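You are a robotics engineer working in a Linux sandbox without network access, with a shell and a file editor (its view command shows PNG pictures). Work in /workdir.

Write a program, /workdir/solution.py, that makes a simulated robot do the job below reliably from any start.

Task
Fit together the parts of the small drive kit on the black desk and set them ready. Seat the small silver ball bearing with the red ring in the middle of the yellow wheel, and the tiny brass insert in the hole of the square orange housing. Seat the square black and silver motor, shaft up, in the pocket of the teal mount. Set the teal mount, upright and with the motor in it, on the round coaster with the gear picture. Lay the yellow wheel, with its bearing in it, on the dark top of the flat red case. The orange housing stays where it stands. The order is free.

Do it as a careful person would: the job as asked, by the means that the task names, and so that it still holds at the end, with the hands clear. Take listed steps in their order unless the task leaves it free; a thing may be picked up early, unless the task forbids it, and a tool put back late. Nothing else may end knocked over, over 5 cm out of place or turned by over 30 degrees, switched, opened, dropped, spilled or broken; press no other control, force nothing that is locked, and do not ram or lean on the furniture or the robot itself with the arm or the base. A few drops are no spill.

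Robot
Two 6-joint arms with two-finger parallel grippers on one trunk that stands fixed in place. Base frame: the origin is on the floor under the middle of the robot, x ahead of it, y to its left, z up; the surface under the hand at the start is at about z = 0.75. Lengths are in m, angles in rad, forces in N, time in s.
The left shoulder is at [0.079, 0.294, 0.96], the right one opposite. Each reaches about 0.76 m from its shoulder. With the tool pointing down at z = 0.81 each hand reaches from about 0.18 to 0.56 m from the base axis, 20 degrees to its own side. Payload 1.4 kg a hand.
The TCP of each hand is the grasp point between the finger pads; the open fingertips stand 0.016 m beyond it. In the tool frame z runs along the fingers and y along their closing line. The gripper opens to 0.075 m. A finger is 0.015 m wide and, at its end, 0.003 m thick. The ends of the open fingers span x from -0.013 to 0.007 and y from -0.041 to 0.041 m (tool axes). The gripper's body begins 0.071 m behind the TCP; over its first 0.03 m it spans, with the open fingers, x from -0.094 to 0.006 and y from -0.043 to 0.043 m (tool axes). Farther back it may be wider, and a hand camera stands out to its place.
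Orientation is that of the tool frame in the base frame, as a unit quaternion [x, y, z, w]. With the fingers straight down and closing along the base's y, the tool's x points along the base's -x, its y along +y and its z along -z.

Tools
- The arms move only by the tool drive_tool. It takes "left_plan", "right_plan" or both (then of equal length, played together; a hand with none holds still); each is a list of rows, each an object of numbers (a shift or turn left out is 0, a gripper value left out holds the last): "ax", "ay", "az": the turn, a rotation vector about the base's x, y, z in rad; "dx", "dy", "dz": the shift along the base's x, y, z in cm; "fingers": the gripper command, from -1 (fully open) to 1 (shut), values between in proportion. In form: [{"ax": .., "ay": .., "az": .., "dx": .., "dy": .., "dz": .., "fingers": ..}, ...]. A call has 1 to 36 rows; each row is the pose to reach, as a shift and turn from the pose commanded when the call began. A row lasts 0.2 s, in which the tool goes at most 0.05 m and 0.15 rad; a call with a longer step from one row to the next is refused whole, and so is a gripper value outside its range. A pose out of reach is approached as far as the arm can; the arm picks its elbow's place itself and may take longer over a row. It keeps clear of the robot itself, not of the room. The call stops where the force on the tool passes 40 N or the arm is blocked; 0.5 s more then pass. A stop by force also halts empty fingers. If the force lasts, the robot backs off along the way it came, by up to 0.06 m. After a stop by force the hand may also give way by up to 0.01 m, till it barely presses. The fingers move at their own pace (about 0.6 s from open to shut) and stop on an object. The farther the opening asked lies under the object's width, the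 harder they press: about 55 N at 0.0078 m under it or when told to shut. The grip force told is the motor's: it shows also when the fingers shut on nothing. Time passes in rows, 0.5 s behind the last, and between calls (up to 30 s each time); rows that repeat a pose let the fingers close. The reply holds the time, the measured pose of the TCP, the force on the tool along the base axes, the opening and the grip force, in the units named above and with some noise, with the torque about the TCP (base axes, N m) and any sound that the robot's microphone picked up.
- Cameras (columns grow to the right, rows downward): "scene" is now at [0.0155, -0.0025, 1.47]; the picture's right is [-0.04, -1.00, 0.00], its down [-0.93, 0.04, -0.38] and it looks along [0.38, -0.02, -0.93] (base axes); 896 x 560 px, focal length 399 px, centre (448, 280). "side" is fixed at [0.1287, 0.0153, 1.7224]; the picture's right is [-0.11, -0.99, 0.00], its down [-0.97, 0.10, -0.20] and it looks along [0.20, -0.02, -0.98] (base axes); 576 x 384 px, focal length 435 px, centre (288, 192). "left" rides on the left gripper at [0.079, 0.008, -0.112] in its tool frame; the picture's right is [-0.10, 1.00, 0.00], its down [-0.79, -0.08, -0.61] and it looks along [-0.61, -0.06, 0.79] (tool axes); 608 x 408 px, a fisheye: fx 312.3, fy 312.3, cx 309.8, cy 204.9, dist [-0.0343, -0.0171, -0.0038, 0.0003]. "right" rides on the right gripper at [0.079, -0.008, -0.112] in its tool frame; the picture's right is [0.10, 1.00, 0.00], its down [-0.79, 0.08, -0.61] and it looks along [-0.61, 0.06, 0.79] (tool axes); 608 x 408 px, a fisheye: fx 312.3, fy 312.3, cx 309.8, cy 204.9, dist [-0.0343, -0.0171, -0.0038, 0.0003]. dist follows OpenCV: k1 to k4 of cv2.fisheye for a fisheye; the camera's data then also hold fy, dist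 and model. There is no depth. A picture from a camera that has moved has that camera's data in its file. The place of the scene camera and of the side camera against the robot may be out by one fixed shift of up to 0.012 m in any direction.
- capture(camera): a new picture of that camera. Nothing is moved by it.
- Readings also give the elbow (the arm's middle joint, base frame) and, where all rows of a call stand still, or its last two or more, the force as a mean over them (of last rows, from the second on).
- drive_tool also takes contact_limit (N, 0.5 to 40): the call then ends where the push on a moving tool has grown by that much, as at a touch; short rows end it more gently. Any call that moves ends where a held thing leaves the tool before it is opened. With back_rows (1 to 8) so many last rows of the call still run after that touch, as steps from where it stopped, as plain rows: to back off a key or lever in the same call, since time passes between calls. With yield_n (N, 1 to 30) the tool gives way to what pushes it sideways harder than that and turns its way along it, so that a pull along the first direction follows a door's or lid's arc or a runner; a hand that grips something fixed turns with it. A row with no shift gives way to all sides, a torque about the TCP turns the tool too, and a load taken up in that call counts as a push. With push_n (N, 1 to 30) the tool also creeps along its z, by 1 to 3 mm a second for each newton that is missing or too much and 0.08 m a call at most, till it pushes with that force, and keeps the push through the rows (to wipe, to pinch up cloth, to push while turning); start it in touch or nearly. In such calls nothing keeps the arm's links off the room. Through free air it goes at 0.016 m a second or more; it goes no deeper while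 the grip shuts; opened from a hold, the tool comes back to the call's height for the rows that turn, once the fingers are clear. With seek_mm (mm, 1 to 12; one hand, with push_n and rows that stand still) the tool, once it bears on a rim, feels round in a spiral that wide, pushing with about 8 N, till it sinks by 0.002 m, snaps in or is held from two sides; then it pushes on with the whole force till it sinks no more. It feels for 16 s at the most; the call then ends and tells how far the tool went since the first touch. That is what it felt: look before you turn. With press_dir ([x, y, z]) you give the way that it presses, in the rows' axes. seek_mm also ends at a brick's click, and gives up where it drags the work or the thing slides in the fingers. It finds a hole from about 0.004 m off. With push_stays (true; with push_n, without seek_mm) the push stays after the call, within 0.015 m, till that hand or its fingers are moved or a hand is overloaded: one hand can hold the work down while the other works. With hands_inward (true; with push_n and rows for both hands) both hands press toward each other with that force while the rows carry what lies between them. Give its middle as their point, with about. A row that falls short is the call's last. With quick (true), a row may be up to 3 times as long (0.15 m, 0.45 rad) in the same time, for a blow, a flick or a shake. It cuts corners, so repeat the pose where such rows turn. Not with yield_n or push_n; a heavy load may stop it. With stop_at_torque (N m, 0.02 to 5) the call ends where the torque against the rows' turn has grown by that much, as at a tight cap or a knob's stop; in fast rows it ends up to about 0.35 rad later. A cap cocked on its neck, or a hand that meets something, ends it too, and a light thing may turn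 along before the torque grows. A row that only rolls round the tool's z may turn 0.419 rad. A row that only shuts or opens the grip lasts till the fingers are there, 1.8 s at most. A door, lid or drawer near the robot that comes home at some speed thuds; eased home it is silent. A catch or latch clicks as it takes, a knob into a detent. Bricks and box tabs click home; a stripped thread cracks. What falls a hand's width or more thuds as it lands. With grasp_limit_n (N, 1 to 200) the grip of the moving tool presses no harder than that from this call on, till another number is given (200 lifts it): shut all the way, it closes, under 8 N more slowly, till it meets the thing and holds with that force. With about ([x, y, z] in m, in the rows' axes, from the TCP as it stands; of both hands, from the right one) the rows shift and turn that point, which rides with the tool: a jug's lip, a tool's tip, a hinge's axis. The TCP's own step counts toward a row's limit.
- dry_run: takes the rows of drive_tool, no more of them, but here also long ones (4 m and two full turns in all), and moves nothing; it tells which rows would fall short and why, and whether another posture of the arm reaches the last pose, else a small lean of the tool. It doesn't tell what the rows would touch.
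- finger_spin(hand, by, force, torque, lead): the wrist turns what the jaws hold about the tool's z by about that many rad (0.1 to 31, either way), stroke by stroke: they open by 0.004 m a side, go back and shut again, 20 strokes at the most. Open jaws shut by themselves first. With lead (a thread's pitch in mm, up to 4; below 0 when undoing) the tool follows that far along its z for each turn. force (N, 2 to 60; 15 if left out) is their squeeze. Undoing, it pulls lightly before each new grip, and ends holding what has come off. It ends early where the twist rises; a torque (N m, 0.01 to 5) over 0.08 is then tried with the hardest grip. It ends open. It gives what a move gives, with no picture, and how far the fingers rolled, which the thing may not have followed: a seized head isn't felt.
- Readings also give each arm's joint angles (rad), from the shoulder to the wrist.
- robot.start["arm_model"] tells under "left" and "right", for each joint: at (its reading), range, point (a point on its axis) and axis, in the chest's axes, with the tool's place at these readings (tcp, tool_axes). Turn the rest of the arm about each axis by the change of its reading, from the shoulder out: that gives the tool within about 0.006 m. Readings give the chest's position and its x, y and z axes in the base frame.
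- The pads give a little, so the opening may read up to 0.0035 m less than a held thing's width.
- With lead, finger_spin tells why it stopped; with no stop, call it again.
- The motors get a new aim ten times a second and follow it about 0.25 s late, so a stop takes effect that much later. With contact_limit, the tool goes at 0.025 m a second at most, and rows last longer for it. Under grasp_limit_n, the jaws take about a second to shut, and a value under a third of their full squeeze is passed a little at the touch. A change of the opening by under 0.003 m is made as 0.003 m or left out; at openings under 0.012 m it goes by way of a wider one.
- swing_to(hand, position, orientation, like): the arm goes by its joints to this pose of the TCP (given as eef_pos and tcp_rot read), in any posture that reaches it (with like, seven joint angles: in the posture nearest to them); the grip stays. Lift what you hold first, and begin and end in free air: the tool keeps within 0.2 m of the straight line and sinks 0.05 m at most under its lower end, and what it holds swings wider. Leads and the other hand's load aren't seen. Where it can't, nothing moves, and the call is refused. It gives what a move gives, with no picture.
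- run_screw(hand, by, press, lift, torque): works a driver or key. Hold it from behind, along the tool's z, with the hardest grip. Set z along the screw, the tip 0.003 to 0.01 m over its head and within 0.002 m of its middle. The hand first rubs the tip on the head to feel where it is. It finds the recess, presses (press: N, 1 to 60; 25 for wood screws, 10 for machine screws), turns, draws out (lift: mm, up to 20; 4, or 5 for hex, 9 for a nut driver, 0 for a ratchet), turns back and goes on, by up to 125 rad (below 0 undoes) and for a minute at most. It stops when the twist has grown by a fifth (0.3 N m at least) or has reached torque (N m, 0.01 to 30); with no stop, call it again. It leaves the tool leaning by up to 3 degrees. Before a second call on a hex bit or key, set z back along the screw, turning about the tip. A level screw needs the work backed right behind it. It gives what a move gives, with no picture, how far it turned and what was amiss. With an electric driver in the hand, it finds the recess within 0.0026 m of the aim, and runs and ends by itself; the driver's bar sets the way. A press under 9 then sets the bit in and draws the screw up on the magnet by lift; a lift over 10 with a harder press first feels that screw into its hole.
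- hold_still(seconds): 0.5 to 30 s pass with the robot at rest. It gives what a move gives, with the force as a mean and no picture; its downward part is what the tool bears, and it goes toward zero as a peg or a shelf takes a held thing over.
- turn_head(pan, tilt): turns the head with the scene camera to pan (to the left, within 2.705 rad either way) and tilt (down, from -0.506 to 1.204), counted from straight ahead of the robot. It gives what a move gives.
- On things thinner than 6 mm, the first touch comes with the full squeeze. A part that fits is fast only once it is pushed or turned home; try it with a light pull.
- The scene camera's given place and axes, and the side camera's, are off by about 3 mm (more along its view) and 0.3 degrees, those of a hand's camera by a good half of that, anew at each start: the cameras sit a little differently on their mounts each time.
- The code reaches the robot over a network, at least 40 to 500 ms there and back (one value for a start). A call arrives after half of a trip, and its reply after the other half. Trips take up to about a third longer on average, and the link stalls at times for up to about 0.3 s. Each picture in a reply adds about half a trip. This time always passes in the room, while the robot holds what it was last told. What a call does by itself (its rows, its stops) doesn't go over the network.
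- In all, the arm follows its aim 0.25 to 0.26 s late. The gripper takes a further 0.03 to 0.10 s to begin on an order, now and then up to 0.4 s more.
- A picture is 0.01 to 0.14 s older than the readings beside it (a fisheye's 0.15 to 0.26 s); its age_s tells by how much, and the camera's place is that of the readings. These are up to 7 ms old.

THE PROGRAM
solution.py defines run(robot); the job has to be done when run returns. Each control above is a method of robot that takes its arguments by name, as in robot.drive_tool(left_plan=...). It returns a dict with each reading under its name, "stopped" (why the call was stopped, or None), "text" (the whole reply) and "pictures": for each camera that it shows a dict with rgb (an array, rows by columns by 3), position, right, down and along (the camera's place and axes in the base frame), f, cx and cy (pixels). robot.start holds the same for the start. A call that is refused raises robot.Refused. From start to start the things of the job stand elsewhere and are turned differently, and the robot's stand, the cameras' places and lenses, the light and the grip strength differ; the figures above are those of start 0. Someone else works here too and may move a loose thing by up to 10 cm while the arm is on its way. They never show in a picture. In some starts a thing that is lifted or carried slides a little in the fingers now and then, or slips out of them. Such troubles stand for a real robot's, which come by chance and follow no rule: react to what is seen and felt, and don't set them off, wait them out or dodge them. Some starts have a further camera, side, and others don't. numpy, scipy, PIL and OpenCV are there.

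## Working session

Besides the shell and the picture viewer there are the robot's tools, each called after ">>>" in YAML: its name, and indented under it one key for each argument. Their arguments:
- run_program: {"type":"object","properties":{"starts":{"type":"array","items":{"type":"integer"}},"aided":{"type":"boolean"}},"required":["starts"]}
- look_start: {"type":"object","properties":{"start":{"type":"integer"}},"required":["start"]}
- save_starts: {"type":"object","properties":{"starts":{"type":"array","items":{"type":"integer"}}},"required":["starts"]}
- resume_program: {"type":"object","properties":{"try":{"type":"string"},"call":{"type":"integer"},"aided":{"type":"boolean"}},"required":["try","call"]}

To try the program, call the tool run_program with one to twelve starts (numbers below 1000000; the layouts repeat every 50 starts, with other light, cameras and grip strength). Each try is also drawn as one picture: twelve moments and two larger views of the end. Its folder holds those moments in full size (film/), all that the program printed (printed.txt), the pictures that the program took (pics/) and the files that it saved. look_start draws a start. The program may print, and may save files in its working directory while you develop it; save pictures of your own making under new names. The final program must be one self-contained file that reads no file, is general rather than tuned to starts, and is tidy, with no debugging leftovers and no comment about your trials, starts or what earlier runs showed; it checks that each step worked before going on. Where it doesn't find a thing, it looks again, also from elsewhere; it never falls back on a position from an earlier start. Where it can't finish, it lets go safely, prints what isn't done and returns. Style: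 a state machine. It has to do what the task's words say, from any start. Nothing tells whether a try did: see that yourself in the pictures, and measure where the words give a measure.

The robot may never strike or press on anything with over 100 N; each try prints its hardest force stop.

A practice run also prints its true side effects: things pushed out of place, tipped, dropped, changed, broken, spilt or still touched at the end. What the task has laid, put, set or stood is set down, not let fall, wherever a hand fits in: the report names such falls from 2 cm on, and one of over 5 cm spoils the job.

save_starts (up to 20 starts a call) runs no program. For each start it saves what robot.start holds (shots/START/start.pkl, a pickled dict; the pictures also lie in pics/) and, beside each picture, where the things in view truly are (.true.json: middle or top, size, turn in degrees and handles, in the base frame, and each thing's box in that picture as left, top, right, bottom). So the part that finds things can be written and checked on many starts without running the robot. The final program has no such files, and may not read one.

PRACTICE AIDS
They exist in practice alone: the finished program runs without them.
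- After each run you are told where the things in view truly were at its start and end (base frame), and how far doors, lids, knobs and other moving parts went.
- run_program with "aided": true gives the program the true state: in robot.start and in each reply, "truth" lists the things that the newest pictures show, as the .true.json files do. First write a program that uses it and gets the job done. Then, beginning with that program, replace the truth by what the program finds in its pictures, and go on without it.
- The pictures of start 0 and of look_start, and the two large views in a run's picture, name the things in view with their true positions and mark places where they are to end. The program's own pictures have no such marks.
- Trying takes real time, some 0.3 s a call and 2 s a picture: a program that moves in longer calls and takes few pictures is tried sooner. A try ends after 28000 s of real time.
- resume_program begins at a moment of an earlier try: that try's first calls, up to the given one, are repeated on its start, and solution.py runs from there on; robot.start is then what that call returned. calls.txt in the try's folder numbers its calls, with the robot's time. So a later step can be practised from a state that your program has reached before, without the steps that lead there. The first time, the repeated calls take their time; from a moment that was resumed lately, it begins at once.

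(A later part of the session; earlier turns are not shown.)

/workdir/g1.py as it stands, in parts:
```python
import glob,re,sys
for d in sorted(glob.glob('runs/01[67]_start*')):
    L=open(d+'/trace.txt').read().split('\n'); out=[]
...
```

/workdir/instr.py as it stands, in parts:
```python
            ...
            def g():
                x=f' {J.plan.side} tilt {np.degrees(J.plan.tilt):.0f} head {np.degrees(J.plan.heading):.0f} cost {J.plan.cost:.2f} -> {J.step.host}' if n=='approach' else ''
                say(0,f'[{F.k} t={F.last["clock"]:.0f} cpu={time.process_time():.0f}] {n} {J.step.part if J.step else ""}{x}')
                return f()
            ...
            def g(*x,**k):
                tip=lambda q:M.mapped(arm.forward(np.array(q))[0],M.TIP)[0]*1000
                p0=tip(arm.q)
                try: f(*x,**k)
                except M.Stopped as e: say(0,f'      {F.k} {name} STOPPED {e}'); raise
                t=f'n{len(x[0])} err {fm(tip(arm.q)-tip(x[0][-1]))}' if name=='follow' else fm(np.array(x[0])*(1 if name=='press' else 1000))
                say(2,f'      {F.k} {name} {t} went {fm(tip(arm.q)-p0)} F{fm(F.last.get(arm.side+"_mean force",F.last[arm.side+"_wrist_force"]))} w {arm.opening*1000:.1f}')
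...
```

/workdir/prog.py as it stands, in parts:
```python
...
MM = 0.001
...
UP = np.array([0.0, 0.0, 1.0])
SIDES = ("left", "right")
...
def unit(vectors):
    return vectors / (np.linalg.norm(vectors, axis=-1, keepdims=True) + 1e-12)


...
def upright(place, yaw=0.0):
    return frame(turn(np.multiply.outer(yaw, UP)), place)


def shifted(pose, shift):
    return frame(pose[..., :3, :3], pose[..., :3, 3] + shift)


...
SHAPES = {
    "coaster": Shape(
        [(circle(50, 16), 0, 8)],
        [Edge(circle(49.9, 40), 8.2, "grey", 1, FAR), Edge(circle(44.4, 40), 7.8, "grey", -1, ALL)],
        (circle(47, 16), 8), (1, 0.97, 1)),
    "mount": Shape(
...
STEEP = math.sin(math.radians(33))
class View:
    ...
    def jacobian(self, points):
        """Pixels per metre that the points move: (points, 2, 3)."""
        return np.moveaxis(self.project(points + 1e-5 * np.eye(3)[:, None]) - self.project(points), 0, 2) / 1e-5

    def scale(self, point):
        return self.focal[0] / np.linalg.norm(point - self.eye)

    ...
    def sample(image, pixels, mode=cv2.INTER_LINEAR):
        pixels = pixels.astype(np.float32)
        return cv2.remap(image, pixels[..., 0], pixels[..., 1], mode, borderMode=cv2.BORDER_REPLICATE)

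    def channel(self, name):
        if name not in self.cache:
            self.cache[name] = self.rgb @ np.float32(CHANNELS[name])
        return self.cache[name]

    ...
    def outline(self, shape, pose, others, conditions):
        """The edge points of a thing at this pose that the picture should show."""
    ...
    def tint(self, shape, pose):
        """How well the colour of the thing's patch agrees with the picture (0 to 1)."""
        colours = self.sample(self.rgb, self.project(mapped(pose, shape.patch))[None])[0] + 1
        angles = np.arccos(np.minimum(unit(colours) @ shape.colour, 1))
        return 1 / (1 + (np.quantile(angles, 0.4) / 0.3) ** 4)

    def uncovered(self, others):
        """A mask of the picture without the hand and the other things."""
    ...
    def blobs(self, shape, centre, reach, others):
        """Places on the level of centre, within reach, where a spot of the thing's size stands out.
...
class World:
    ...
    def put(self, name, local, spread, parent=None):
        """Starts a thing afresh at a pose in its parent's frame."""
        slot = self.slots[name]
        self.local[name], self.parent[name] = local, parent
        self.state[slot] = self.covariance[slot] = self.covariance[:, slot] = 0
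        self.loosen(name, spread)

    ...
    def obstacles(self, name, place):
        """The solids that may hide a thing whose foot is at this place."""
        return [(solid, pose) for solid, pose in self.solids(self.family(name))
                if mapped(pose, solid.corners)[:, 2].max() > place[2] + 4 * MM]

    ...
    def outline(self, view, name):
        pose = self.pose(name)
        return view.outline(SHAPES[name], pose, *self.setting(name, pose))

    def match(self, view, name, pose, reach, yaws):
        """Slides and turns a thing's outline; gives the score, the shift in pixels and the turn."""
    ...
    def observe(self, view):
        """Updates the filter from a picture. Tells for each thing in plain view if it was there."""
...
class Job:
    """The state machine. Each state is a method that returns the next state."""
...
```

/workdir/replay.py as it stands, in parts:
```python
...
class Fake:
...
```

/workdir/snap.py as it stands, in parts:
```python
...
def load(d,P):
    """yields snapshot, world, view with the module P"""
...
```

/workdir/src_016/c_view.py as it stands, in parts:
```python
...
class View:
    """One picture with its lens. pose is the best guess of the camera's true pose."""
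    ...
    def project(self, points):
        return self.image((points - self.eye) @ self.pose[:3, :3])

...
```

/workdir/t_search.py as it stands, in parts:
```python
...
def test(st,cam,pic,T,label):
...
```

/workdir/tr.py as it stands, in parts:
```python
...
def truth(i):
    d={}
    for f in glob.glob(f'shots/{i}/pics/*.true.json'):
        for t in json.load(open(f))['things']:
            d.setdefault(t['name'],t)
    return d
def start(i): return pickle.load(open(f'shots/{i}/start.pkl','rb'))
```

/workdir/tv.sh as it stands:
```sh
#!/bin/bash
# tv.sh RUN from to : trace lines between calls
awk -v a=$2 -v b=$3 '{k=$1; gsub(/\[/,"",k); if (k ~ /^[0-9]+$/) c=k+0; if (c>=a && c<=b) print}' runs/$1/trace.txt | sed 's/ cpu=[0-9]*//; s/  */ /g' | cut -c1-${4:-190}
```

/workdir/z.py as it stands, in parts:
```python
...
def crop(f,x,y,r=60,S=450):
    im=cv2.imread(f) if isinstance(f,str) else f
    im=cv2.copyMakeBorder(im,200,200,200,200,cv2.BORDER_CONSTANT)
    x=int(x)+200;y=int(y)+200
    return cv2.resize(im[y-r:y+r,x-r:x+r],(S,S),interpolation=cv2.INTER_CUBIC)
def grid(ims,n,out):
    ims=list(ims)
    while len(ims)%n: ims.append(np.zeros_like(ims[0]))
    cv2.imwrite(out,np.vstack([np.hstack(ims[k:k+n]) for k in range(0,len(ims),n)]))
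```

```bash
cd /workdir && ./tv.sh 017_start21 41 53 200; ./tv.sh 017_start14 149 169 220; ./tv.sh 017_start16 152 174 220 | grep -v follow
```

```text
 41 scene coa mou whe hou ins cas mot bea
[41 t=59] choose insert
[41 t=59] approach bearing left tilt 30 head 0 cost 0.71 -> wheel
 42 follow n13 err [1.6 -1.2 3.7] went [321.2 -280.5 -107.7] F[-3.9 2.3 0.0] w 74.9
 43 left coa cas bea | tip-p [7.4 -0.2 101.7] fs [-1.2 0.0 5.7]
 44 grip [42.0] went [0.5 0.0 -2.0] F[-6.4 2.9 -0.1] w 42.0
 45 follow n7 err [0.2 -0.7 1.3] went [-4.3 -0.5 -58.5] F[0.4 1.1 1.6] w 42.0
 46 left coa cas !BEA | tip-p [4.0 -0.7 40.6] fs [-1.2 0.0 5.7]
[46 t=69] seek bearing
 47 grip [42.0] went [-0.0 0.0 -0.1] F[0.2 0.4 1.7] w 42.0
 48 follow n6 err [-1.6 0.8 -6.0] went [-1.6 0.8 41.0] F[0.1 0.8 -2.3] w 42.0
 49 grip [75.0] went [0.3 -0.2 1.4] F[4.0 -0.8 -1.7] w 74.9
 50 left coa cas
 search bearing 0.85 [652.2 160.6 750.0] true [653.0 154.0 753.0]
 search bearing 0.03 [606.2 102.0 769.0] true [653.0 154.0 753.0]
 50 left coa cas bea | tip-p [-79.2 -16.0 81.3] fs [-1.3 0.0 6.4]
[50 t=73] survey bearing
 51 follow n3 err [0.1 0.1 -2.4] went [0.1 0.1 3.4] F[-1.1 0.9 -2.5] w 74.9
 52 follow n13 err [0.8 -0.5 3.0] went [-318.6 281.9 122.0] F[4.3 0.2 1.0] w 74.9
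 53 scene coa mou whe hou ins cas mot bea
[53 t=80] choose bearing
[53 t=80] approach motor right tilt 0 head 25 cost 0.22 -> mount
 149 right coa mou mot | tip-p [4.1 -0.6 11.9] fs [-0.4 -0.5 0.8]
[149 t=198] grasp mount
 150 grip [0.0] went [-0.2 0.4 0.1] F[-1.7 -0.8 2.6] w 55.2
 151 right coa mou mot | p-h [-127.5 -5.6 -0.6] lean [1.7 0.2] yaw 22.9 in [11.1 -0.1 25.2] w 55.2 TRUE [-126.6 -4.2 -0.5]
 152 follow n5 err [-3.1 -1.6 -4.5] went [-3.2 -1.7 9.4] F[0.7 0.7 -5.4] w 55.2
[152 t=202] carry mount
 153 right coa mou mot | p-h [-132.3 -6.5 7.5] lean [2.9 0.3] yaw 22.8 in [11.3 -0.1 25.1] w 55.2 TRUE [-130.5 -5.8 7.5]
 154 scene coa hou ins cas whe !BEA
 155 follow STOPPED stopped in row 4 (right hand): the held thing left the tool; the commanded pose is now the measured one
[155 t=204] recover mount
[155 t=204] seek mount
 156 grip [75.0] went [-0.3 -0.2 -0.5] F[0.4 0.4 0.1] w 75.0
 157 follow n6 err [-1.7 -0.9 -2.7] went [-1.9 -1.0 46.8] F[0.2 0.0 -2.2] w 75.0
 158 grip [75.0] went [0.0 0.1 0.1] F[0.4 -0.1 -2.3] w 75.0
 159 right coa hou
 search mount 0.02 [439.3 -84.3 750.0] true [425.0 -77.0 762.0]
 160 follow n13 err [-0.1 -0.2 0.7] went [30.0 1.1 3.4] F[-5.7 -2.9 -0.8] w 75.0
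 161 right coa hou cas whe
 search mount 0.81 [424.9 -76.3 750.0] true [425.0 -77.0 762.0]
 search mount 0.01 [609.7 11.5 758.0] true [425.0 -77.0 762.0]
 161 right coa mou mot hou cas whe | tip-p [25.2 -38.5 93.7] fs [-0.4 -0.5 0.8]
[161 t=212] survey mount
 162 follow n14 err [0.8 -0.3 1.9] went [-218.2 -353.7 118.3] F[3.3 -0.7 0.0] w 75.0
 163 scene coa mou mot hou ins cas whe !BEA
[163 t=217] choose mount
[163 t=217] check motor
 164 follow n15 err [-0.4 -0.1 -2.1] went [207.1 346.4 -122.8] F[-3.3 -2.7 -0.4] w 75.0
 165 right coa mou mot cas whe | p-h [-0.8 0.7 4.3] lean [-0.0 -0.0] yaw -1.3 tip-p [34.5 -1.5 85.0] TRUE [-1.0 1.0 5.0]
 166 follow n16 err [-0.3 0.1 1.4] went [-3.2 33.6 4.5] F[-5.1 -2.6 -0.1] w 75.0
 167 right coa mou mot hou ins cas whe | p-h [-0.0 1.3 5.0] lean [0.2 0.3] yaw -1.4 tip-p [42.5 -19.0 88.5] TRUE [0.6 1.3 5.0]
[167 t=226] survey motor
 168 follow n15 err [0.3 0.2 1.1] went [-205.3 -377.2 117.5] F[2.2 -0.5 0.9] w 75.0
 169 scene coa mou mot hou ins cas whe !BEA
[169 t=231] choose motor
[169 t=231] approach mount right tilt 25 head 22 cost 0.69 -> coaster
 153 right coa mou mot hou ins | tip-p [3.9 0.7 10.8] fs [-0.7 0.9 3.7]
[153 t=262] grasp mount
 154 grip [0.0] went [0.2 -0.1 -0.0] F[-2.9 -1.8 0.7] w 54.9
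 155 right coa hou ins mou mot | p-h [-110.1 101.4 -0.1] lean [0.1 -0.3] yaw -39.0 in [8.9 0.1 24.9] w 54.9 TRUE [-110.7 99.5 -0.5]
[156 t=268] carry mount
 157 right coa hou ins mou mot | p-h [-111.9 100.9 9.8] lean [0.9 -0.3] yaw -39.0 in [9.0 0.1 24.9] w 54.9 TRUE [-112.1 99.5 9.5]
 158 scene hou ins cas whe !BEA
[160 t=273] recover mount
[160 t=273] seek mount
 161 grip [75.0] went [0.0 0.0 0.0] F[0.1 0.5 0.0] w 74.5
 163 grip [75.0] went [-0.0 -0.0 -0.1] F[1.3 0.8 -1.7] w 74.5
 164 right coa hou ins cas whe
 search mount 0.03 [437.1 -79.7 750.0] true [378.0 -39.0 762.0]
 search mount 0.03 [538.3 40.0 758.0] true [378.0 -39.0 762.0]
 166 right coa cas whe
 search mount 0.20 [379.7 -33.9 750.0] true [378.0 -39.0 762.0]
 search mount 0.01 [516.6 46.1 758.0] true [378.0 -39.0 762.0]
[166 t=283] survey mount
 168 scene coa hou ins cas whe !BEA
 search mount 0.76 [382.8 -40.4 750.0] true [378.0 -39.0 762.0]
 search mount 0.04 [576.6 60.8 758.0] true [378.0 -39.0 762.0]
 168 scene coa mou mot hou ins cas whe !BEA
[168 t=288] choose mount
[168 t=288] check motor
 170 right coa mou mot cas whe | p-h [0.7 0.6 5.2] lean [-0.3 0.7] yaw -3.5 tip-p [37.0 2.0 85.3] TRUE [-0.0 2.0 5.0]
 172 right coa mou mot hou ins cas whe | p-h [0.6 -0.1 5.5] lean [0.8 0.3] yaw -3.2 tip-p [43.8 -16.8 84.5] TRUE [1.9 0.7 5.0]
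[172 t=299] survey motor
 174 scene coa mou mot hou ins cas whe !BEA
[174 t=305] choose motor
[174 t=305] approach mount right tilt 15 head 45 cost 0.60 -> coaster
```

```bash
cd /workdir && cat t10.py; cat t_search.py | head -60; cat ed.py z.py; ls shots/0 shots/0/pics; ls runs | tr '\n' ' '
```

```text
import sys,time; import prog as P; from snap import *
from collections import defaultdict
for d in sys.argv[2:]:
  for s,get in load(d,P):
    if (s['cam']=='scene')!=(sys.argv[1]=='scene') or (s['cam']!='scene' and s['k']%3): continue
    J,W,v=get(); out=[]
    for n in ('insert','bearing','motor','wheel','mount'):
        if n not in W.family(None) or TN[n] not in s['truth']: continue
        pose=W.pose(n); vis=W.outline(v,n).share; par=W.parent[n]; W.parent[n]=P.LOST
        T=np.array(s['truth'][TN[n]]['centre']); 
        if np.hypot(*(T-pose[:3,3])[:2])>.02: W.parent[n]=par; continue
        lv=[P.Level(np.array([.45,0,.75]),.3) if s['cam']=='scene' else P.Level(np.r_[pose[:2,3]+.02,.75],.13)]+W.levels(n); good=0; bad=(0,)
        for l in lv:
            sc,p=W.search(v,n,l)
            if p is None: continue
            e=np.linalg.norm((p-pose)[:3,3])
            if e<.007: good=max(good,sc)
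            else: bad=max(bad,(sc,e,l.centre[2]-.75,l.reach))
        W.parent[n]=par
        if (vis>.6 and good<.5) or bad[0]>.35: out.append(f'{n[:3]}@{par and par[:3]}{"+" if len(W.family(n))>1 else ""} {good:.2f}'+(f' bad {bad[0]:.2f} e{bad[1]*1000:.0f} z{bad[2]*1000:.0f}{"S" if bad[3]==0 else ""}' if bad[0]>.35 else ''))
    if out: print(d[-1],s['k'],' | '.join(out),flush=True)
import sys,time,pickle; from prog import *; from tr import *
TN={'wheel':'idler wheel','housing':'sensor housing','mount':'motor mount','coaster':'coaster','case':'memory card case','bearing':'ball bearing','insert':'threaded insert','motor':'stepper motor'}
class R: pass
def test(st,cam,pic,T,label):
    r=R(); r.start=st; W=World({h:Arm(r,h) for h in SIDES}); v=View(cam,pic); W.aim_camera(v); t0=time.time(); out=[]
    for n in SHAPES:
        p=W.search(v,n,(0.45,0.0),0.36); t=T.get(TN[n])
        if p is None: out.append(f'{n[:4]} ----- '+('?' if t is None else '!')); continue
        W.put(n,p,[.02,.02,0,0,0,.1])
        e=np.hypot(*(p[:2,3]-t['centre'][:2]))*1000 if t else -1
        ey=np.degrees(wrapped(yaw_of(p)-np.radians(t['yaw']),SHAPES[n].period)) if t and SHAPES[n].period else 0
        out.append(f'{n[:4]} {W.last_score:.2f} {e:.0f}'+(f'/{ey:.0f}' if abs(ey)>6 else '')+('**' if e>20 else ''))
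    seen=W.observe(v)
    print(label,' | '.join(out),f'{time.time()-t0:.1f}s',[n for n in W.local if not seen.get(n)])
if __name__=='__main__':
  for s in (3,5,10,16,23,29):
    L=pickle.load(open(f'runs/005_start{s}/log.pkl','rb'))
    for e in L:
        if e['kind']=='cap' and e['c'] in('scene','side'): test(L[0]['o'],e['c'],e['o']['pictures'][e['c']],{t['name']:t for t in e['o']['truth']},f"{s} {e['c']}")
def sub(p,a,b):
    s=open(p).read(); assert s.count(a)==1,(p,a,s.count(a)); open(p,'w').write(s.replace(a,b))
def cut(p,a,b,new=''):
    s=open(p).read(); assert s.count(a)==1,(p,a,s.count(a)); i=s.index(a); j=s.index(b,i); open(p,'w').write(s[:i]+new+s[j:])
A,B,C,D,E,F,G=['/workdir/src/'+n+'.py' for n in 'a_geometry b_things c_view d_arm e_world f_plan g_job'.split()]
import cv2,numpy as np
def crop(f,x,y,r=60,S=450):
    im=cv2.imread(f) if isinstance(f,str) else f
    im=cv2.copyMakeBorder(im,200,200,200,200,cv2.BORDER_CONSTANT)
    x=int(x)+200;y=int(y)+200
    return cv2.resize(im[y-r:y+r,x-r:x+r],(S,S),interpolation=cv2.INTER_CUBIC)
def grid(ims,n,out):
    ims=list(ims)
    while len(ims)%n: ims.append(np.zeros_like(ims[0]))
    cv2.imwrite(out,np.vstack([np.hstack(ims[k:k+n]) for k in range(0,len(ims),n)]))
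shots/0:
pics
start.pkl

shots/0/pics:
000_left.json
000_left.png
000_left.true.json
000_right.json
000_right.png
000_right.true.json
000_scene.json
000_scene.png
000_scene.true.json
000_side.json
000_side.png
000_side.true.json
003_start0 004_start0 005_start10 005_start16 005_start23 005_start29 005_start3 005_start5 006_start0 007_start0 007_start6 008_start0 009_start0 010_start0 011_start0 012_start0 012_start6 013_start0 014_start0 015_start1 015_start2 015_start3 015_start4 015_start5 015_start7 016_start10 016_start11 016_start8 016_start9 017_start12 017_start13 017_start14 017_start15 017_start16 017_start17 017_start18 017_start19 017_start20 017_start21 017_start22 017_start23 
```

```bash
cd /workdir && export OMP_NUM_THREADS=1 OPENBLAS_NUM_THREADS=1 && cat > m1.py <<'E'
import glob,pickle,sys; import prog as P; from replay import *; from z import *
ims=[]; db=[]
for d in sorted(glob.glob('runs/01[567]_start*'),key=lambda d:int(d.split('start')[1])):
    F=Fake(d)
    for k,(n,kw,o) in enumerate(F.log):
        if n=='capture' and kw['camera']=='scene': break
    o=F.un(o); v=P.View('scene',o['pictures']['scene']); T=F.truth['stepper motor']
    c=v.project(np.array(T['centre'])); im=crop(o['pictures']['scene']['rgb'][...,::-1].copy(),*c,30,200); cv2.putText(im,d.split('start')[1],(3,14),0,.5,(0,255,0)); ims.append(im)
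    db.append((d,{k:x for k,x in F.start.items()},o['pictures']['scene'],dict(F.truth),F.log[k-1][2]))
grid(ims,8,'v/a.png')
E
timeout 300 python m1.py
```

```text
(no output)
```

View /workdir/v/a.png

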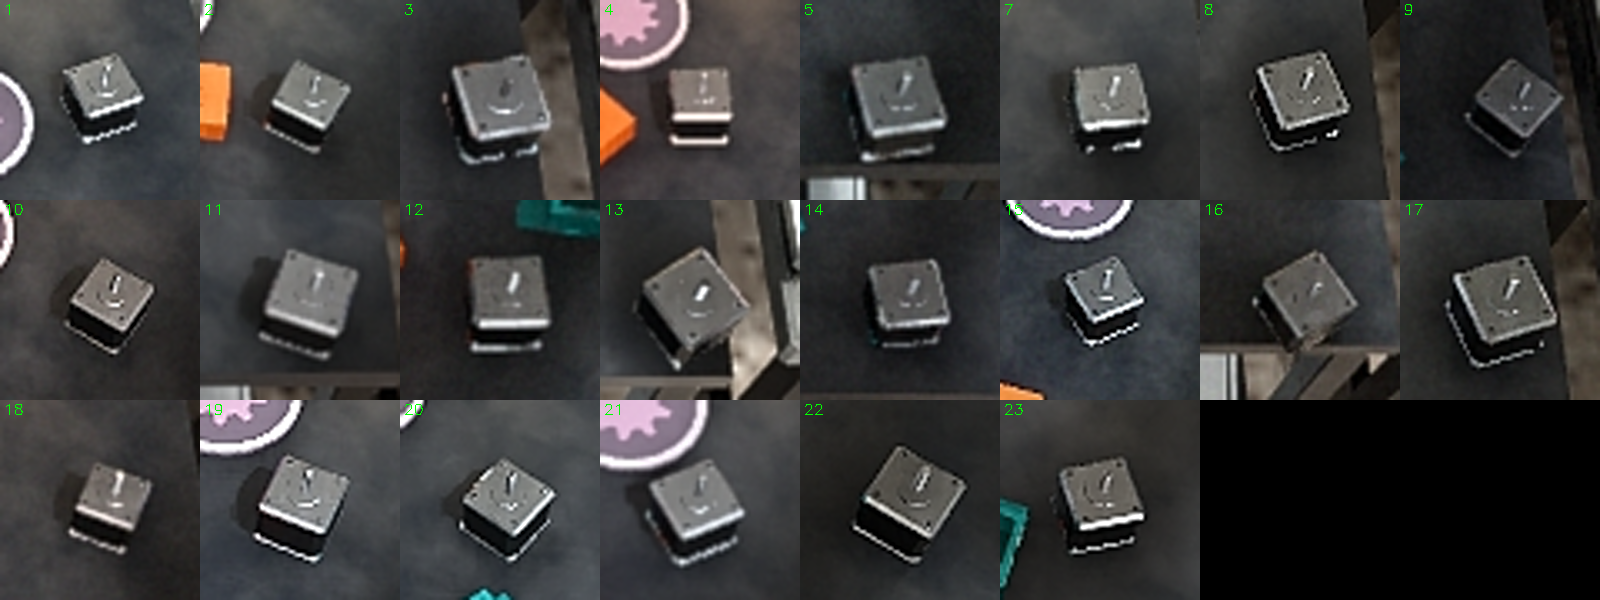

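```bash
cd /workdir && cat snap.py; cat tr.py; python - <<'E'
import json
j=json.load(open('/workdir/shots/3/pics/000_side.true.json')) if __import__('os').path.exists('/workdir/shots/3/pics/000_side.true.json') else json.load(open('/workdir/shots/0/pics/000_side.true.json'))
print(type(j), (j[0] if isinstance(j,list) else list(j.items())[:1]))
E
ls shots/*/pics/000_side.png | wc -l
```

```text
"""snap.py RUNDIR..: saves the filter state after every look"""
import sys,copy; from replay import *
def make(d):
    S=[]
    def on(M,J,F,s,v):
        W=J.world; k=F.k if F.log[F.k][2].get('pictures',{}).get(v.camera) is not None and F.log[F.k][0]=='capture' else None
        if k is None: return
        if S and S[-1]['k']==k: S.pop()
        S.append(dict(k=k,cam=v.camera,state=W.state.copy(),cov=W.covariance.astype(np.float64),local=copy.deepcopy(W.local),parent=dict(W.parent),
            arms={n:(a.q.copy(),a.opening,a.finger_shift.copy()) for n,a in J.arms.items()},truth=dict(F.truth),seen=s,part=J.step.part if J.step else None))
    replay(d,-1,onlook=on); pickle.dump(S,open(d+'/snap.pkl','wb'))
def load(d,P):
    """yields snapshot, world, view with the module P"""
    F=Fake(d)
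    for s in pickle.load(open(d+'/snap.pkl','rb')):
        def get(s=s):
            J=P.Job(F); W=J.world; W.state,W.covariance,W.local,W.parent=s['state'].copy(),s['cov'].copy(),copy.deepcopy(s['local']),dict(s['parent'])
            for n,a in J.arms.items(): a.q,a.opening,a.finger_shift=s['arms'][n]; W.last_look[n]=a.forward(a.q)[0]
            J.view=v=P.View(s['cam'],F.un(F.log[s['k']][2])['pictures'][s['cam']]); W.aim_camera(v); return J,W,v
        yield s,get
if __name__=='__main__':
    for d in sys.argv[1:]: make(d)
import json,glob,pickle,numpy as np
def truth(i):
    d={}
    for f in glob.glob(f'shots/{i}/pics/*.true.json'):
        for t in json.load(open(f))['things']:
            d.setdefault(t['name'],t)
    return d
def start(i): return pickle.load(open(f'shots/{i}/start.pkl','rb'))
<class 'dict'> [('time_s', 0.0)]
40
```

```bash
cd /workdir && export OMP_NUM_THREADS=1 OPENBLAS_NUM_THREADS=1 && (timeout 560 python snap.py runs/016_start* runs/017_start1[2-5] > /tmp/s1.txt 2>&1 & timeout 560 python snap.py runs/017_start1[6-9] runs/017_start2* > /tmp/s2.txt 2>&1; wait); cat /tmp/s1.txt /tmp/s2.txt | head; ls runs/01[67]*/snap.pkl | wc -l
```

```text
The kit is fitted together and set ready.
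The kit is fitted together and set ready.
The kit is fitted together and set ready.
The kit is fitted together and set ready.
The kit is fitted together and set ready.
Not done: the motor is not in the mount.
Not done: the mount is not on the coaster.
The kit is fitted together and set ready.
Not done: the bearing is not in the wheel.
Not done: the wheel is not on the case.
16
```

```bash
cd /workdir && export OMP_NUM_THREADS=1 OPENBLAS_NUM_THREADS=1 && cat > cases.py <<'E'
"""test cases: (label, J, W, view, truth) with all things known"""
import glob,sys,pickle,numpy as np; from snap import *; import tr
def fixed(P,cams=('scene','side'),rng=range(40)):
    for i in rng:
        st=tr.start(i); T=tr.truth(i)
        class R: start=st
        for cam in cams:
            J=P.Job(R); W=J.world; J.view=v=P.View(cam,st['pictures'][cam])
            for n in P.SHAPES:
                if TN[n] in T: W.put(n,P.upright((*T[TN[n]]['centre'][:2],P.DESK),np.radians(T[TN[n]]['yaw'])),(.001,.001,0,0,0,.02))
            W.observe(v); yield f'{cam[:2]}{i}',J,W,v,T
def runs(P,pat,test):
    for d in sorted(glob.glob(pat)):
        for s,get in load(d,P):
            if test(s): yield (f'{d[5:].replace("_start",".")}:{s["k"]}{s["cam"][0]}',*get(),s['truth'])
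E
cat > m2.py <<'E'
import prog as P; from cases import *; import itertools
name='motor'; shape=P.SHAPES[name]
def cands(W,view,level,N=14):
    yaws=np.arange(0,shape.period,0.2); out=[]
    for place,merit in view.blobs(shape,*level,W.obstacles(name,level.centre))[:N]:
        pose=P.upright(place)
        for slack,trials in ((0.5*shape.radius,yaws),(0,(-0.07,0,0.07))):
            score,shift,yaw=W.match(view,name,pose,3+slack*view.scale(place),trials)
            rates=view.jacobian(pose[None,:3,3]+P.UP*shape.top)[0,:,:2]
            pose=P.shifted(pose,np.r_[np.linalg.solve(rates,shift),0])@P.upright(np.zeros(3),yaw)
        out.append((score,merit,view.tint(shape,pose),pose))
    return out
it=itertools.chain(runs(P,'runs/01[67]_start*',lambda s:s['k']<6 and s['cam'] in('scene','side')),fixed(P))
for label,J,W,v,T in it:
    if TN[name] not in T: continue
    t=np.array(T[TN[name]]['centre']); W.put(name,P.upright((*t[:2],.75),np.radians(T[TN[name]]['yaw'])),[0]*6); vis=W.outline(v,name).share; W.parent[name]=P.LOST
    c=cands(W,v,J.WORK); good=[(k,x) for k,x in enumerate(c) if np.hypot(*(x[3][:2,3]-t[:2]))<.02]; bad=[x for x in c if np.hypot(*(x[3][:2,3]-t[:2]))>=.02]
    b=max(bad,key=lambda x:x[0]*x[1]*x[2]); g=good[0] if good else None
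    if (vis>.6 and (not g or np.prod(g[1][:3])<.55 or g[0]>3)) or np.prod(b[:3])>.38:
        print(label,f'vis {vis:.1f}',f'#{g[0]} {g[1][0]:.2f} m{g[1][1]:.2f} t{g[1][2]:.2f}' if g else 'none',f'| bad {b[0]:.2f} m{b[1]:.2f} t{b[2]:.2f} at {b[3][:2,3].round(2)}',flush=True)
E
timeout 570 python m2.py
```

```text
016.10:4s vis 1.0 #0 0.90 m1.00 t1.00 | bad 0.78 m0.66 t1.00 at [ 0.2 -0.1]
016.8:4s vis 1.0 #0 0.89 m1.00 t1.00 | bad 0.62 m0.76 t1.00 at [ 0.2 -0.1]
016.9:4s vis 1.0 #0 0.84 m1.00 t1.00 | bad 0.71 m0.61 t1.00 at [ 0.2 -0.1]
017.12:4s vis 1.0 #2 0.88 m1.00 t1.00 | bad 0.61 m1.00 t1.00 at [0.5 0.3]
017.13:4s vis 1.0 #13 0.75 m0.76 t1.00 | bad 0.78 m0.61 t1.00 at [ 0.2 -0. ]
017.13:5s vis 1.0 none | bad 0.50 m0.91 t1.00 at [0.3 0.1]
017.14:4s vis 1.0 #1 0.87 m1.00 t1.00 | bad 0.45 m1.00 t1.00 at [0.7 0.1]
017.15:4s vis 1.0 #0 0.88 m1.00 t1.00 | bad 0.59 m0.80 t1.00 at [ 0.2 -0.2]
017.16:4s vis 1.0 #3 0.80 m0.95 t1.00 | bad 0.75 m0.71 t1.00 at [ 0.2 -0.1]
017.17:4s vis 1.0 #2 0.89 m1.00 t1.00 | bad 0.64 m0.80 t1.00 at [ 0.2 -0.1]
017.18:4s vis 1.0 #0 0.89 m1.00 t1.00 | bad 0.58 m0.85 t0.98 at [ 0.2 -0.1]
017.19:4s vis 1.0 #0 0.90 m1.00 t1.00 | bad 0.56 m0.80 t1.00 at [ 0.2 -0.2]
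017.20:4s vis 1.0 #0 0.90 m1.00 t1.00 | bad 0.70 m0.61 t1.00 at [ 0.3 -0.1]
017.21:4s vis 1.0 #0 0.90 m1.00 t1.00 | bad 0.45 m1.00 t1.00 at [0.7 0. ]
017.22:4s vis 1.0 #0 0.89 m1.00 t1.00 | bad 0.55 m0.90 t0.99 at [ 0.2 -0.2]
017.23:4s vis 1.0 #1 0.90 m1.00 t1.00 | bad 0.42 m1.00 t0.99 at [0.7 0. ]
sc0 vis 1.0 #2 0.86 m0.95 t1.00 | bad 0.50 m1.00 t1.00 at [0.7 0.2]
si0 vis 0.0 none | bad 0.46 m0.93 t1.00 at [ 0.2 -0.1]
sc1 vis 0.0 none | bad 0.75 m0.75 t1.00 at [ 0.2 -0.1]
si1 vis 1.0 #0 0.94 m1.00 t1.00 | bad 0.53 m0.94 t1.00 at [0.3 0.1]
sc2 vis 0.0 none | bad 0.83 m0.51 t1.00 at [ 0.4 -0.3]
si2 vis 1.0 #0 0.94 m1.00 t1.00 | bad 0.54 m1.00 t1.00 at [0.4 0.1]
sc3 vis 0.0 none | bad 0.62 m0.76 t1.00 at [ 0.2 -0.1]
si3 vis 0.9 #0 0.92 m0.74 t1.00 | bad 0.78 m1.00 t1.00 at [ 0.2 -0. ]
sc4 vis 0.0 none | bad 0.80 m0.69 t1.00 at [ 0.3 -0.3]
si4 vis 1.0 #0 0.93 m0.90 t1.00 | bad 0.40 m1.00 t1.00 at [ 0.6 -0.1]
si5 vis 1.0 #0 0.93 m0.71 t1.00 | bad 0.83 m1.00 t1.00 at [ 0.3 -0.1]
sc6 vis 0.3 none | bad 0.77 m0.71 t1.00 at [ 0.2 -0.1]
si6 vis 0.5 none | bad 0.45 m1.00 t1.00 at [0.5 0.2]
sc7 vis 0.0 none | bad 0.76 m1.00 t1.00 at [ 0.4 -0.1]
si7 vis 1.0 #0 0.93 m0.80 t1.00 | bad 0.49 m1.00 t1.00 at [ 0.3 -0. ]
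sc8 vis 0.8 #0 0.91 m1.00 t1.00 | bad 0.49 m1.00 t1.00 at [0.7 0.3]
si8 vis 1.0 #9 0.88 m0.35 t1.00 | bad 0.71 m1.00 t1.00 at [0.3 0.3]
sc9 vis 0.6 #0 0.86 m1.00 t1.00 | bad 0.76 m0.66 t1.00 at [ 0.2 -0.1]
si9 vis 0.1 none | bad 0.44 m1.00 t1.00 at [ 0.2 -0.2]
sc10 vis 0.0 none | bad 0.77 m0.76 t1.00 at [ 0.2 -0.1]
si10 vis 1.0 #0 0.93 m0.66 t1.00 | bad 0.53 m1.00 t1.00 at [ 0.5 -0.1]
sc11 vis 0.0 none | bad 0.66 m0.79 t1.00 at [ 0.3 -0. ]
si11 vis 1.0 #0 0.94 m0.71 t1.00 | bad 0.73 m1.00 t1.00 at [ 0.3 -0.1]
sc12 vis 1.0 #0 0.84 m1.00 t1.00 | bad 0.65 m1.00 t1.00 at [0.4 0. ]
si12 vis 1.0 #0 0.90 m0.66 t1.00 | bad 0.44 m1.00 t1.00 at [ 0.5 -0.2]
sc13 vis 1.0 #4 0.89 m0.66 t1.00 | bad 0.80 m0.76 t1.00 at [ 0.2 -0.1]
si13 vis 0.0 none | bad 0.59 m0.80 t1.00 at [0.2 0.2]
sc14 vis 0.0 none | bad 0.52 m1.00 t1.00 at [ 0.6 -0.1]
si14 vis 0.3 #3 0.93 m1.00 t1.00 | bad 0.52 m1.00 t1.00 at [0.2 0.3]
sc15 vis 0.1 none | bad 0.73 m0.78 t1.00 at [ 0.3 -0.1]
si15 vis 1.0 #5 0.92 m0.48 t1.00 | bad 0.75 m1.00 t1.00 at [0.2 0.1]
sc16 vis 1.0 #0 0.89 m0.95 t1.00 | bad 0.55 m1.00 t1.00 at [0.6 0.2]
si16 vis 0.6 #1 0.87 m1.00 t0.99 | bad 0.62 m0.71 t1.00 at [ 0.2 -0.1]
sc17 vis 0.0 none | bad 0.64 m0.85 t1.00 at [0.2 0.2]
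si17 vis 1.0 #10 0.74 m0.35 t1.00 | bad 0.66 m0.88 t1.00 at [ 0.3 -0.1]
sc18 vis 0.0 none | bad 0.89 m1.00 t1.00 at [ 0.3 -0.1]
si18 vis 1.0 #9 0.91 m0.35 t1.00 | bad 0.65 m0.92 t1.00 at [0.2 0.1]
si19 vis 1.0 none | bad 0.61 m0.76 t1.00 at [0.2 0.1]
si20 vis 1.0 #1 0.88 m0.80 t1.00 | bad 0.42 m1.00 t1.00 at [0.4 0.1]
sc21 vis 0.4 #8 0.87 m1.00 t1.00 | bad 0.70 m0.61 t1.00 at [ 0.2 -0.1]
si21 vis 1.0 #0 0.93 m0.61 t1.00 | bad 0.46 m0.95 t0.99 at [ 0.5 -0.2]
sc22 vis 0.0 none | bad 0.71 m0.57 t1.00 at [ 0.3 -0.1]
si22 vis 1.0 none | bad 0.50 m0.93 t1.00 at [0.3 0.3]
sc23 vis 0.2 none | bad 0.57 m1.00 t1.00 at [0.6 0.1]
si23 vis 1.0 none | bad 0.76 m0.91 t0.98 at [0.3 0.2]
sc24 vis 0.1 none | bad 0.40 m1.00 t1.00 at [ 0.6 -0.1]
si24 vis 1.0 none | bad 0.69 m0.69 t1.00 at [0.2 0.1]
sc25 vis 0.0 none | bad 0.48 m1.00 t1.00 at [0.6 0.2]
si25 vis 1.0 #6 0.92 m0.48 t1.00 | bad 0.48 m1.00 t1.00 at [ 0.5 -0.1]
sc26 vis 0.8 #0 0.70 m1.00 t1.00 | bad 0.55 m1.00 t1.00 at [0.5 0.2]
si26 vis 1.0 #0 0.84 m1.00 t1.00 | bad 0.52 m1.00 t1.00 at [0.2 0.2]
sc27 vis 0.0 none | bad 0.66 m0.61 t1.00 at [ 0.3 -0.1]
si27 vis 1.0 none | bad 0.46 m1.00 t1.00 at [0.4 0.1]
sc28 vis 0.0 none | bad 0.70 m0.86 t1.00 at [ 0.3 -0.1]
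si28 vis 1.0 #0 0.92 m1.00 t1.00 | bad 0.57 m0.90 t1.00 at [0.2 0.2]
sc29 vis 0.0 none | bad 0.77 m0.61 t1.00 at [ 0.2 -0.1]
si29 vis 0.9 #11 0.87 m0.27 t1.00 | bad 0.44 m0.95 t1.00 at [0.3 0. ]
sc30 vis 0.0 none | bad 0.85 m0.76 t1.00 at [ 0.2 -0.1]
si30 vis 1.0 none | bad 0.77 m1.00 t1.00 at [0.3 0.2]
sc31 vis 0.0 none | bad 0.49 m1.00 t1.00 at [ 0.7 -0.1]
si31 vis 1.0 #5 0.91 m0.48 t1.00 | bad 0.52 m0.93 t1.00 at [ 0.5 -0.1]
sc32 vis 0.5 none | bad 0.78 m0.71 t1.00 at [ 0.2 -0.1]
si32 vis 0.7 none | bad 0.77 m0.67 t1.00 at [ 0.6 -0.3]
sc33 vis 0.0 none | bad 0.73 m0.71 t1.00 at [ 0.2 -0.1]
si33 vis 1.0 #0 0.91 m1.00 t1.00 | bad 0.53 m0.85 t1.00 at [0.7 0.1]
sc34 vis 1.0 #0 0.91 m1.00 t1.00 | bad 0.85 m0.80 t1.00 at [ 0.2 -0.1]
si34 vis 0.1 none | bad 0.59 m0.78 t1.00 at [ 0.2 -0.1]
sc35 vis 0.2 none | bad 0.77 m0.61 t1.00 at [ 0.2 -0.1]
si35 vis 1.0 #1 0.92 m0.73 t1.00 | bad 0.54 m0.95 t1.00 at [0.2 0.2]
sc36 vis 0.1 none | bad 0.58 m1.00 t1.00 at [0.4 0.3]
si36 vis 0.3 none | bad 0.57 m0.71 t0.99 at [0.2 0.2]
sc37 vis 0.0 none | bad 0.69 m0.83 t1.00 at [0.8 0.1]
si37 vis 1.0 #0 0.91 m1.00 t1.00 | bad 0.78 m0.91 t1.00 at [ 0.6 -0.3]
sc38 vis 0.9 #0 0.91 m1.00 t1.00 | bad 0.41 m1.00 t1.00 at [0.5 0.2]
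si38 vis 1.0 #0 0.92 m0.95 t1.00 | bad 0.73 m0.91 t1.00 at [ 0.2 -0.1]
sc39 vis 0.5 #1 0.91 m1.00 t1.00 | bad 0.53 m1.00 t1.00 at [0.7 0.2]
si39 vis 0.0 none | bad 0.60 m1.00 t1.00 at [ 0.3 -0.3]
```

```bash
cd /workdir && export OMP_NUM_THREADS=1 OPENBLAS_NUM_THREADS=1 && cat > m3.py <<'E'
"""collects motor test cases into one pickle"""
import prog as P; from cases import *; import itertools
name='motor'; out=[]
def hand(s): return s['cam'] in P.SIDES and s['parent']['motor'] in (None,'mount') and s['parent']['mount'] not in P.SIDES and s['k']%2==0
it=itertools.chain(runs(P,'runs/01[67]_start*',lambda s:(s['k']<6 and s['cam'] in('scene','side')) or hand(s)),fixed(P))
n=0
for label,J,W,v,T in it:
    if TN[name] not in T or W.parent[name]=='mount': continue
    t=np.array(T[TN[name]]['centre']); est=W.pose(name) if W.parent[name] is None else None
    if est is None or np.hypot(*(est[:2,3]-t[:2]))>.015: est=P.upright((*t[:2],.75),np.radians(T[TN[name]]['yaw']))
    W.put(name,est,[0]*6); vis=W.outline(v,name).share*(P.unit(v.eye-t)[2]>P.STEEP+.03); W.parent[name]=P.LOST
    if v.camera in P.SIDES and vis<.6:
        n+=1
        if n%6: continue
    v.cache={}; v.rgb=v.rgb.astype(np.uint8); out.append((label,est,vis,v,W.obstacles(name,est[:3,3])))
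pickle.dump(out,open('motor_cases.pkl','wb')); print(len(out),sum(o[2]>.6 for o in out),sum(o[2]>.6 and o[3].camera in P.SIDES for o in out))
E
timeout 570 python m3.py; ls -la motor_cases.pkl
```

```text
190 109 52
-rw-r--r-- 1 agent agent 181952424 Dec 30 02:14 motor_cases.pkl
```

```bash
cd /workdir && export OMP_NUM_THREADS=1 OPENBLAS_NUM_THREADS=1 && cat > m4.py <<'E'
import prog as P,pickle,numpy as np,cv2,sys; from prog import *
shape=SHAPES['motor']; C=pickle.load(open('motor_cases.pkl','rb'))
def propose(v,centre,reach,others,mode):
    pitch=2*MM; steps=np.arange(-reach,reach,pitch)
    grid=np.stack(np.meshgrid(centre[0]+steps,centre[1]+steps,centre[2]),-1)[:,:,0]
    pixels,mask=v.project(grid+UP*.0355),v.uncovered(others)
    shown=(v.sample(mask,pixels,cv2.INTER_NEAREST)>0)&(unit(v.eye-grid)[...,2]>STEEP)
    out={}
    above=np.log(v.sample(cv2.GaussianBlur(v.channel('grey'),(0,0),.6),pixels)+10)
    gx,gy=cv2.Sobel(above,-1,1,0)/8,cv2.Sobel(above,-1,0,1)/8; g=np.hypot(gx,gy); e=g/(g+.03)
    k=np.arange(-15,16)*2.; r=np.hypot(*np.meshgrid(k,k))
    ring=lambda a,b:(((r>=a)&(r<=b))/((r>=a)&(r<=b)).sum()).astype(np.float32)
    out['ring']=cv2.filter2D(e,-1,ring(20,26)-ring(12,17))
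    out['ring2']=cv2.filter2D(e,-1,ring(20,26)-ring(12,17)+.3*ring(0,8))
    best=None
    X,Y=np.meshgrid(k,k)
    for yaw in np.arange(0,np.pi/2,.26):
        d=np.maximum(abs(X*np.cos(yaw)+Y*np.sin(yaw)),abs(-X*np.sin(yaw)+Y*np.cos(yaw)))
        a,b=(abs(d-21)<1.5),(d<17)&(r>12)
        x=cv2.filter2D(e,-1,(a/a.sum()-b/b.sum()).astype(np.float32)); best=x if best is None else np.maximum(best,x)
    out['sq']=best
    res={}
    for n,spot in out.items():
        peaks=(spot==cv2.dilate(spot,np.ones((9,9))))&shown
        res[n]=grid[peaks][np.argsort(-spot[peaks])]
    return res
ranks={}
for label,est,vis,v,others in C:
    if vis<.6: continue
    v.rgb=v.rgb.astype(np.float32)
    lv=(np.array([.41,0,.75]),.33) if v.camera not in SIDES else (est[:3,3]+[.02,.02,0],.13)
    r=propose(v,*lv,others,0); r['dog']=np.array([p for p,m in v.blobs(shape,*lv,others)]).reshape(-1,3); o={}
    for n,pl in r.items():
        k=np.flatnonzero(np.hypot(*(pl-est[:3,3])[:,:2].T)<.012); o[n]=k[0] if len(k) else 99; ranks.setdefault(n,[]).append(o[n])
    if max(o['sq'],o['ring'])>3: print(label,f'{vis:.1f}',o)
    v.cache={}; v.rgb=None
for n,r in ranks.items(): r=np.array(r); print(n,[(r<k).mean().round(2) for k in (1,2,4,8,14)])
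E
timeout 570 python m4.py | sed 's/np.int64//g; s/np.float64//g'
```

```text
016.8:4s 1.0 {'ring': (2), 'ring2': (0), 'sq': (5), 'dog': (0)}
016.8:80r 1.0 {'ring': (4), 'ring2': (3), 'sq': (4), 'dog': (1)}
016.9:4s 1.0 {'ring': (5), 'ring2': (0), 'sq': (5), 'dog': (0)}
017.13:4s 1.0 {'ring': (3), 'ring2': (0), 'sq': (4), 'dog': (13)}
017.15:4s 1.0 {'ring': (1), 'ring2': (0), 'sq': (4), 'dog': (0)}
017.15:256r 1.0 {'ring': (9), 'ring2': (0), 'sq': (5), 'dog': 99}
017.15:266r 1.0 {'ring': (12), 'ring2': (1), 'sq': (7), 'dog': (5)}
017.16:84r 1.0 {'ring': (4), 'ring2': (0), 'sq': (5), 'dog': 99}
017.17:78r 1.0 {'ring': (3), 'ring2': (1), 'sq': (4), 'dog': (1)}
017.17:80r 1.0 {'ring': (5), 'ring2': (3), 'sq': (3), 'dog': (0)}
017.17:82r 1.0 {'ring': (9), 'ring2': (4), 'sq': (6), 'dog': (0)}
017.18:158r 1.0 {'ring': (5), 'ring2': (2), 'sq': (6), 'dog': (2)}
017.18:164r 1.0 {'ring': (3), 'ring2': (2), 'sq': (5), 'dog': 99}
017.19:80r 1.0 {'ring': (4), 'ring2': (0), 'sq': (0), 'dog': (1)}
017.23:42l 0.7 {'ring': 99, 'ring2': 99, 'sq': 99, 'dog': 99}
si19 1.0 {'ring': (6), 'ring2': (0), 'sq': (10), 'dog': 99}
si20 1.0 {'ring': (14), 'ring2': (2), 'sq': (7), 'dog': (1)}
si32 0.6 {'ring': 99, 'ring2': 99, 'sq': 99, 'dog': 99}
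ring [(0.57), (0.75), (0.88), (0.94), (0.97)]
ring2 [(0.85), (0.91), (0.97), (0.98), (0.98)]
sq [(0.6), (0.72), (0.85), (0.97), (0.98)]
dog [(0.58), (0.68), (0.75), (0.81), (0.84)]
```

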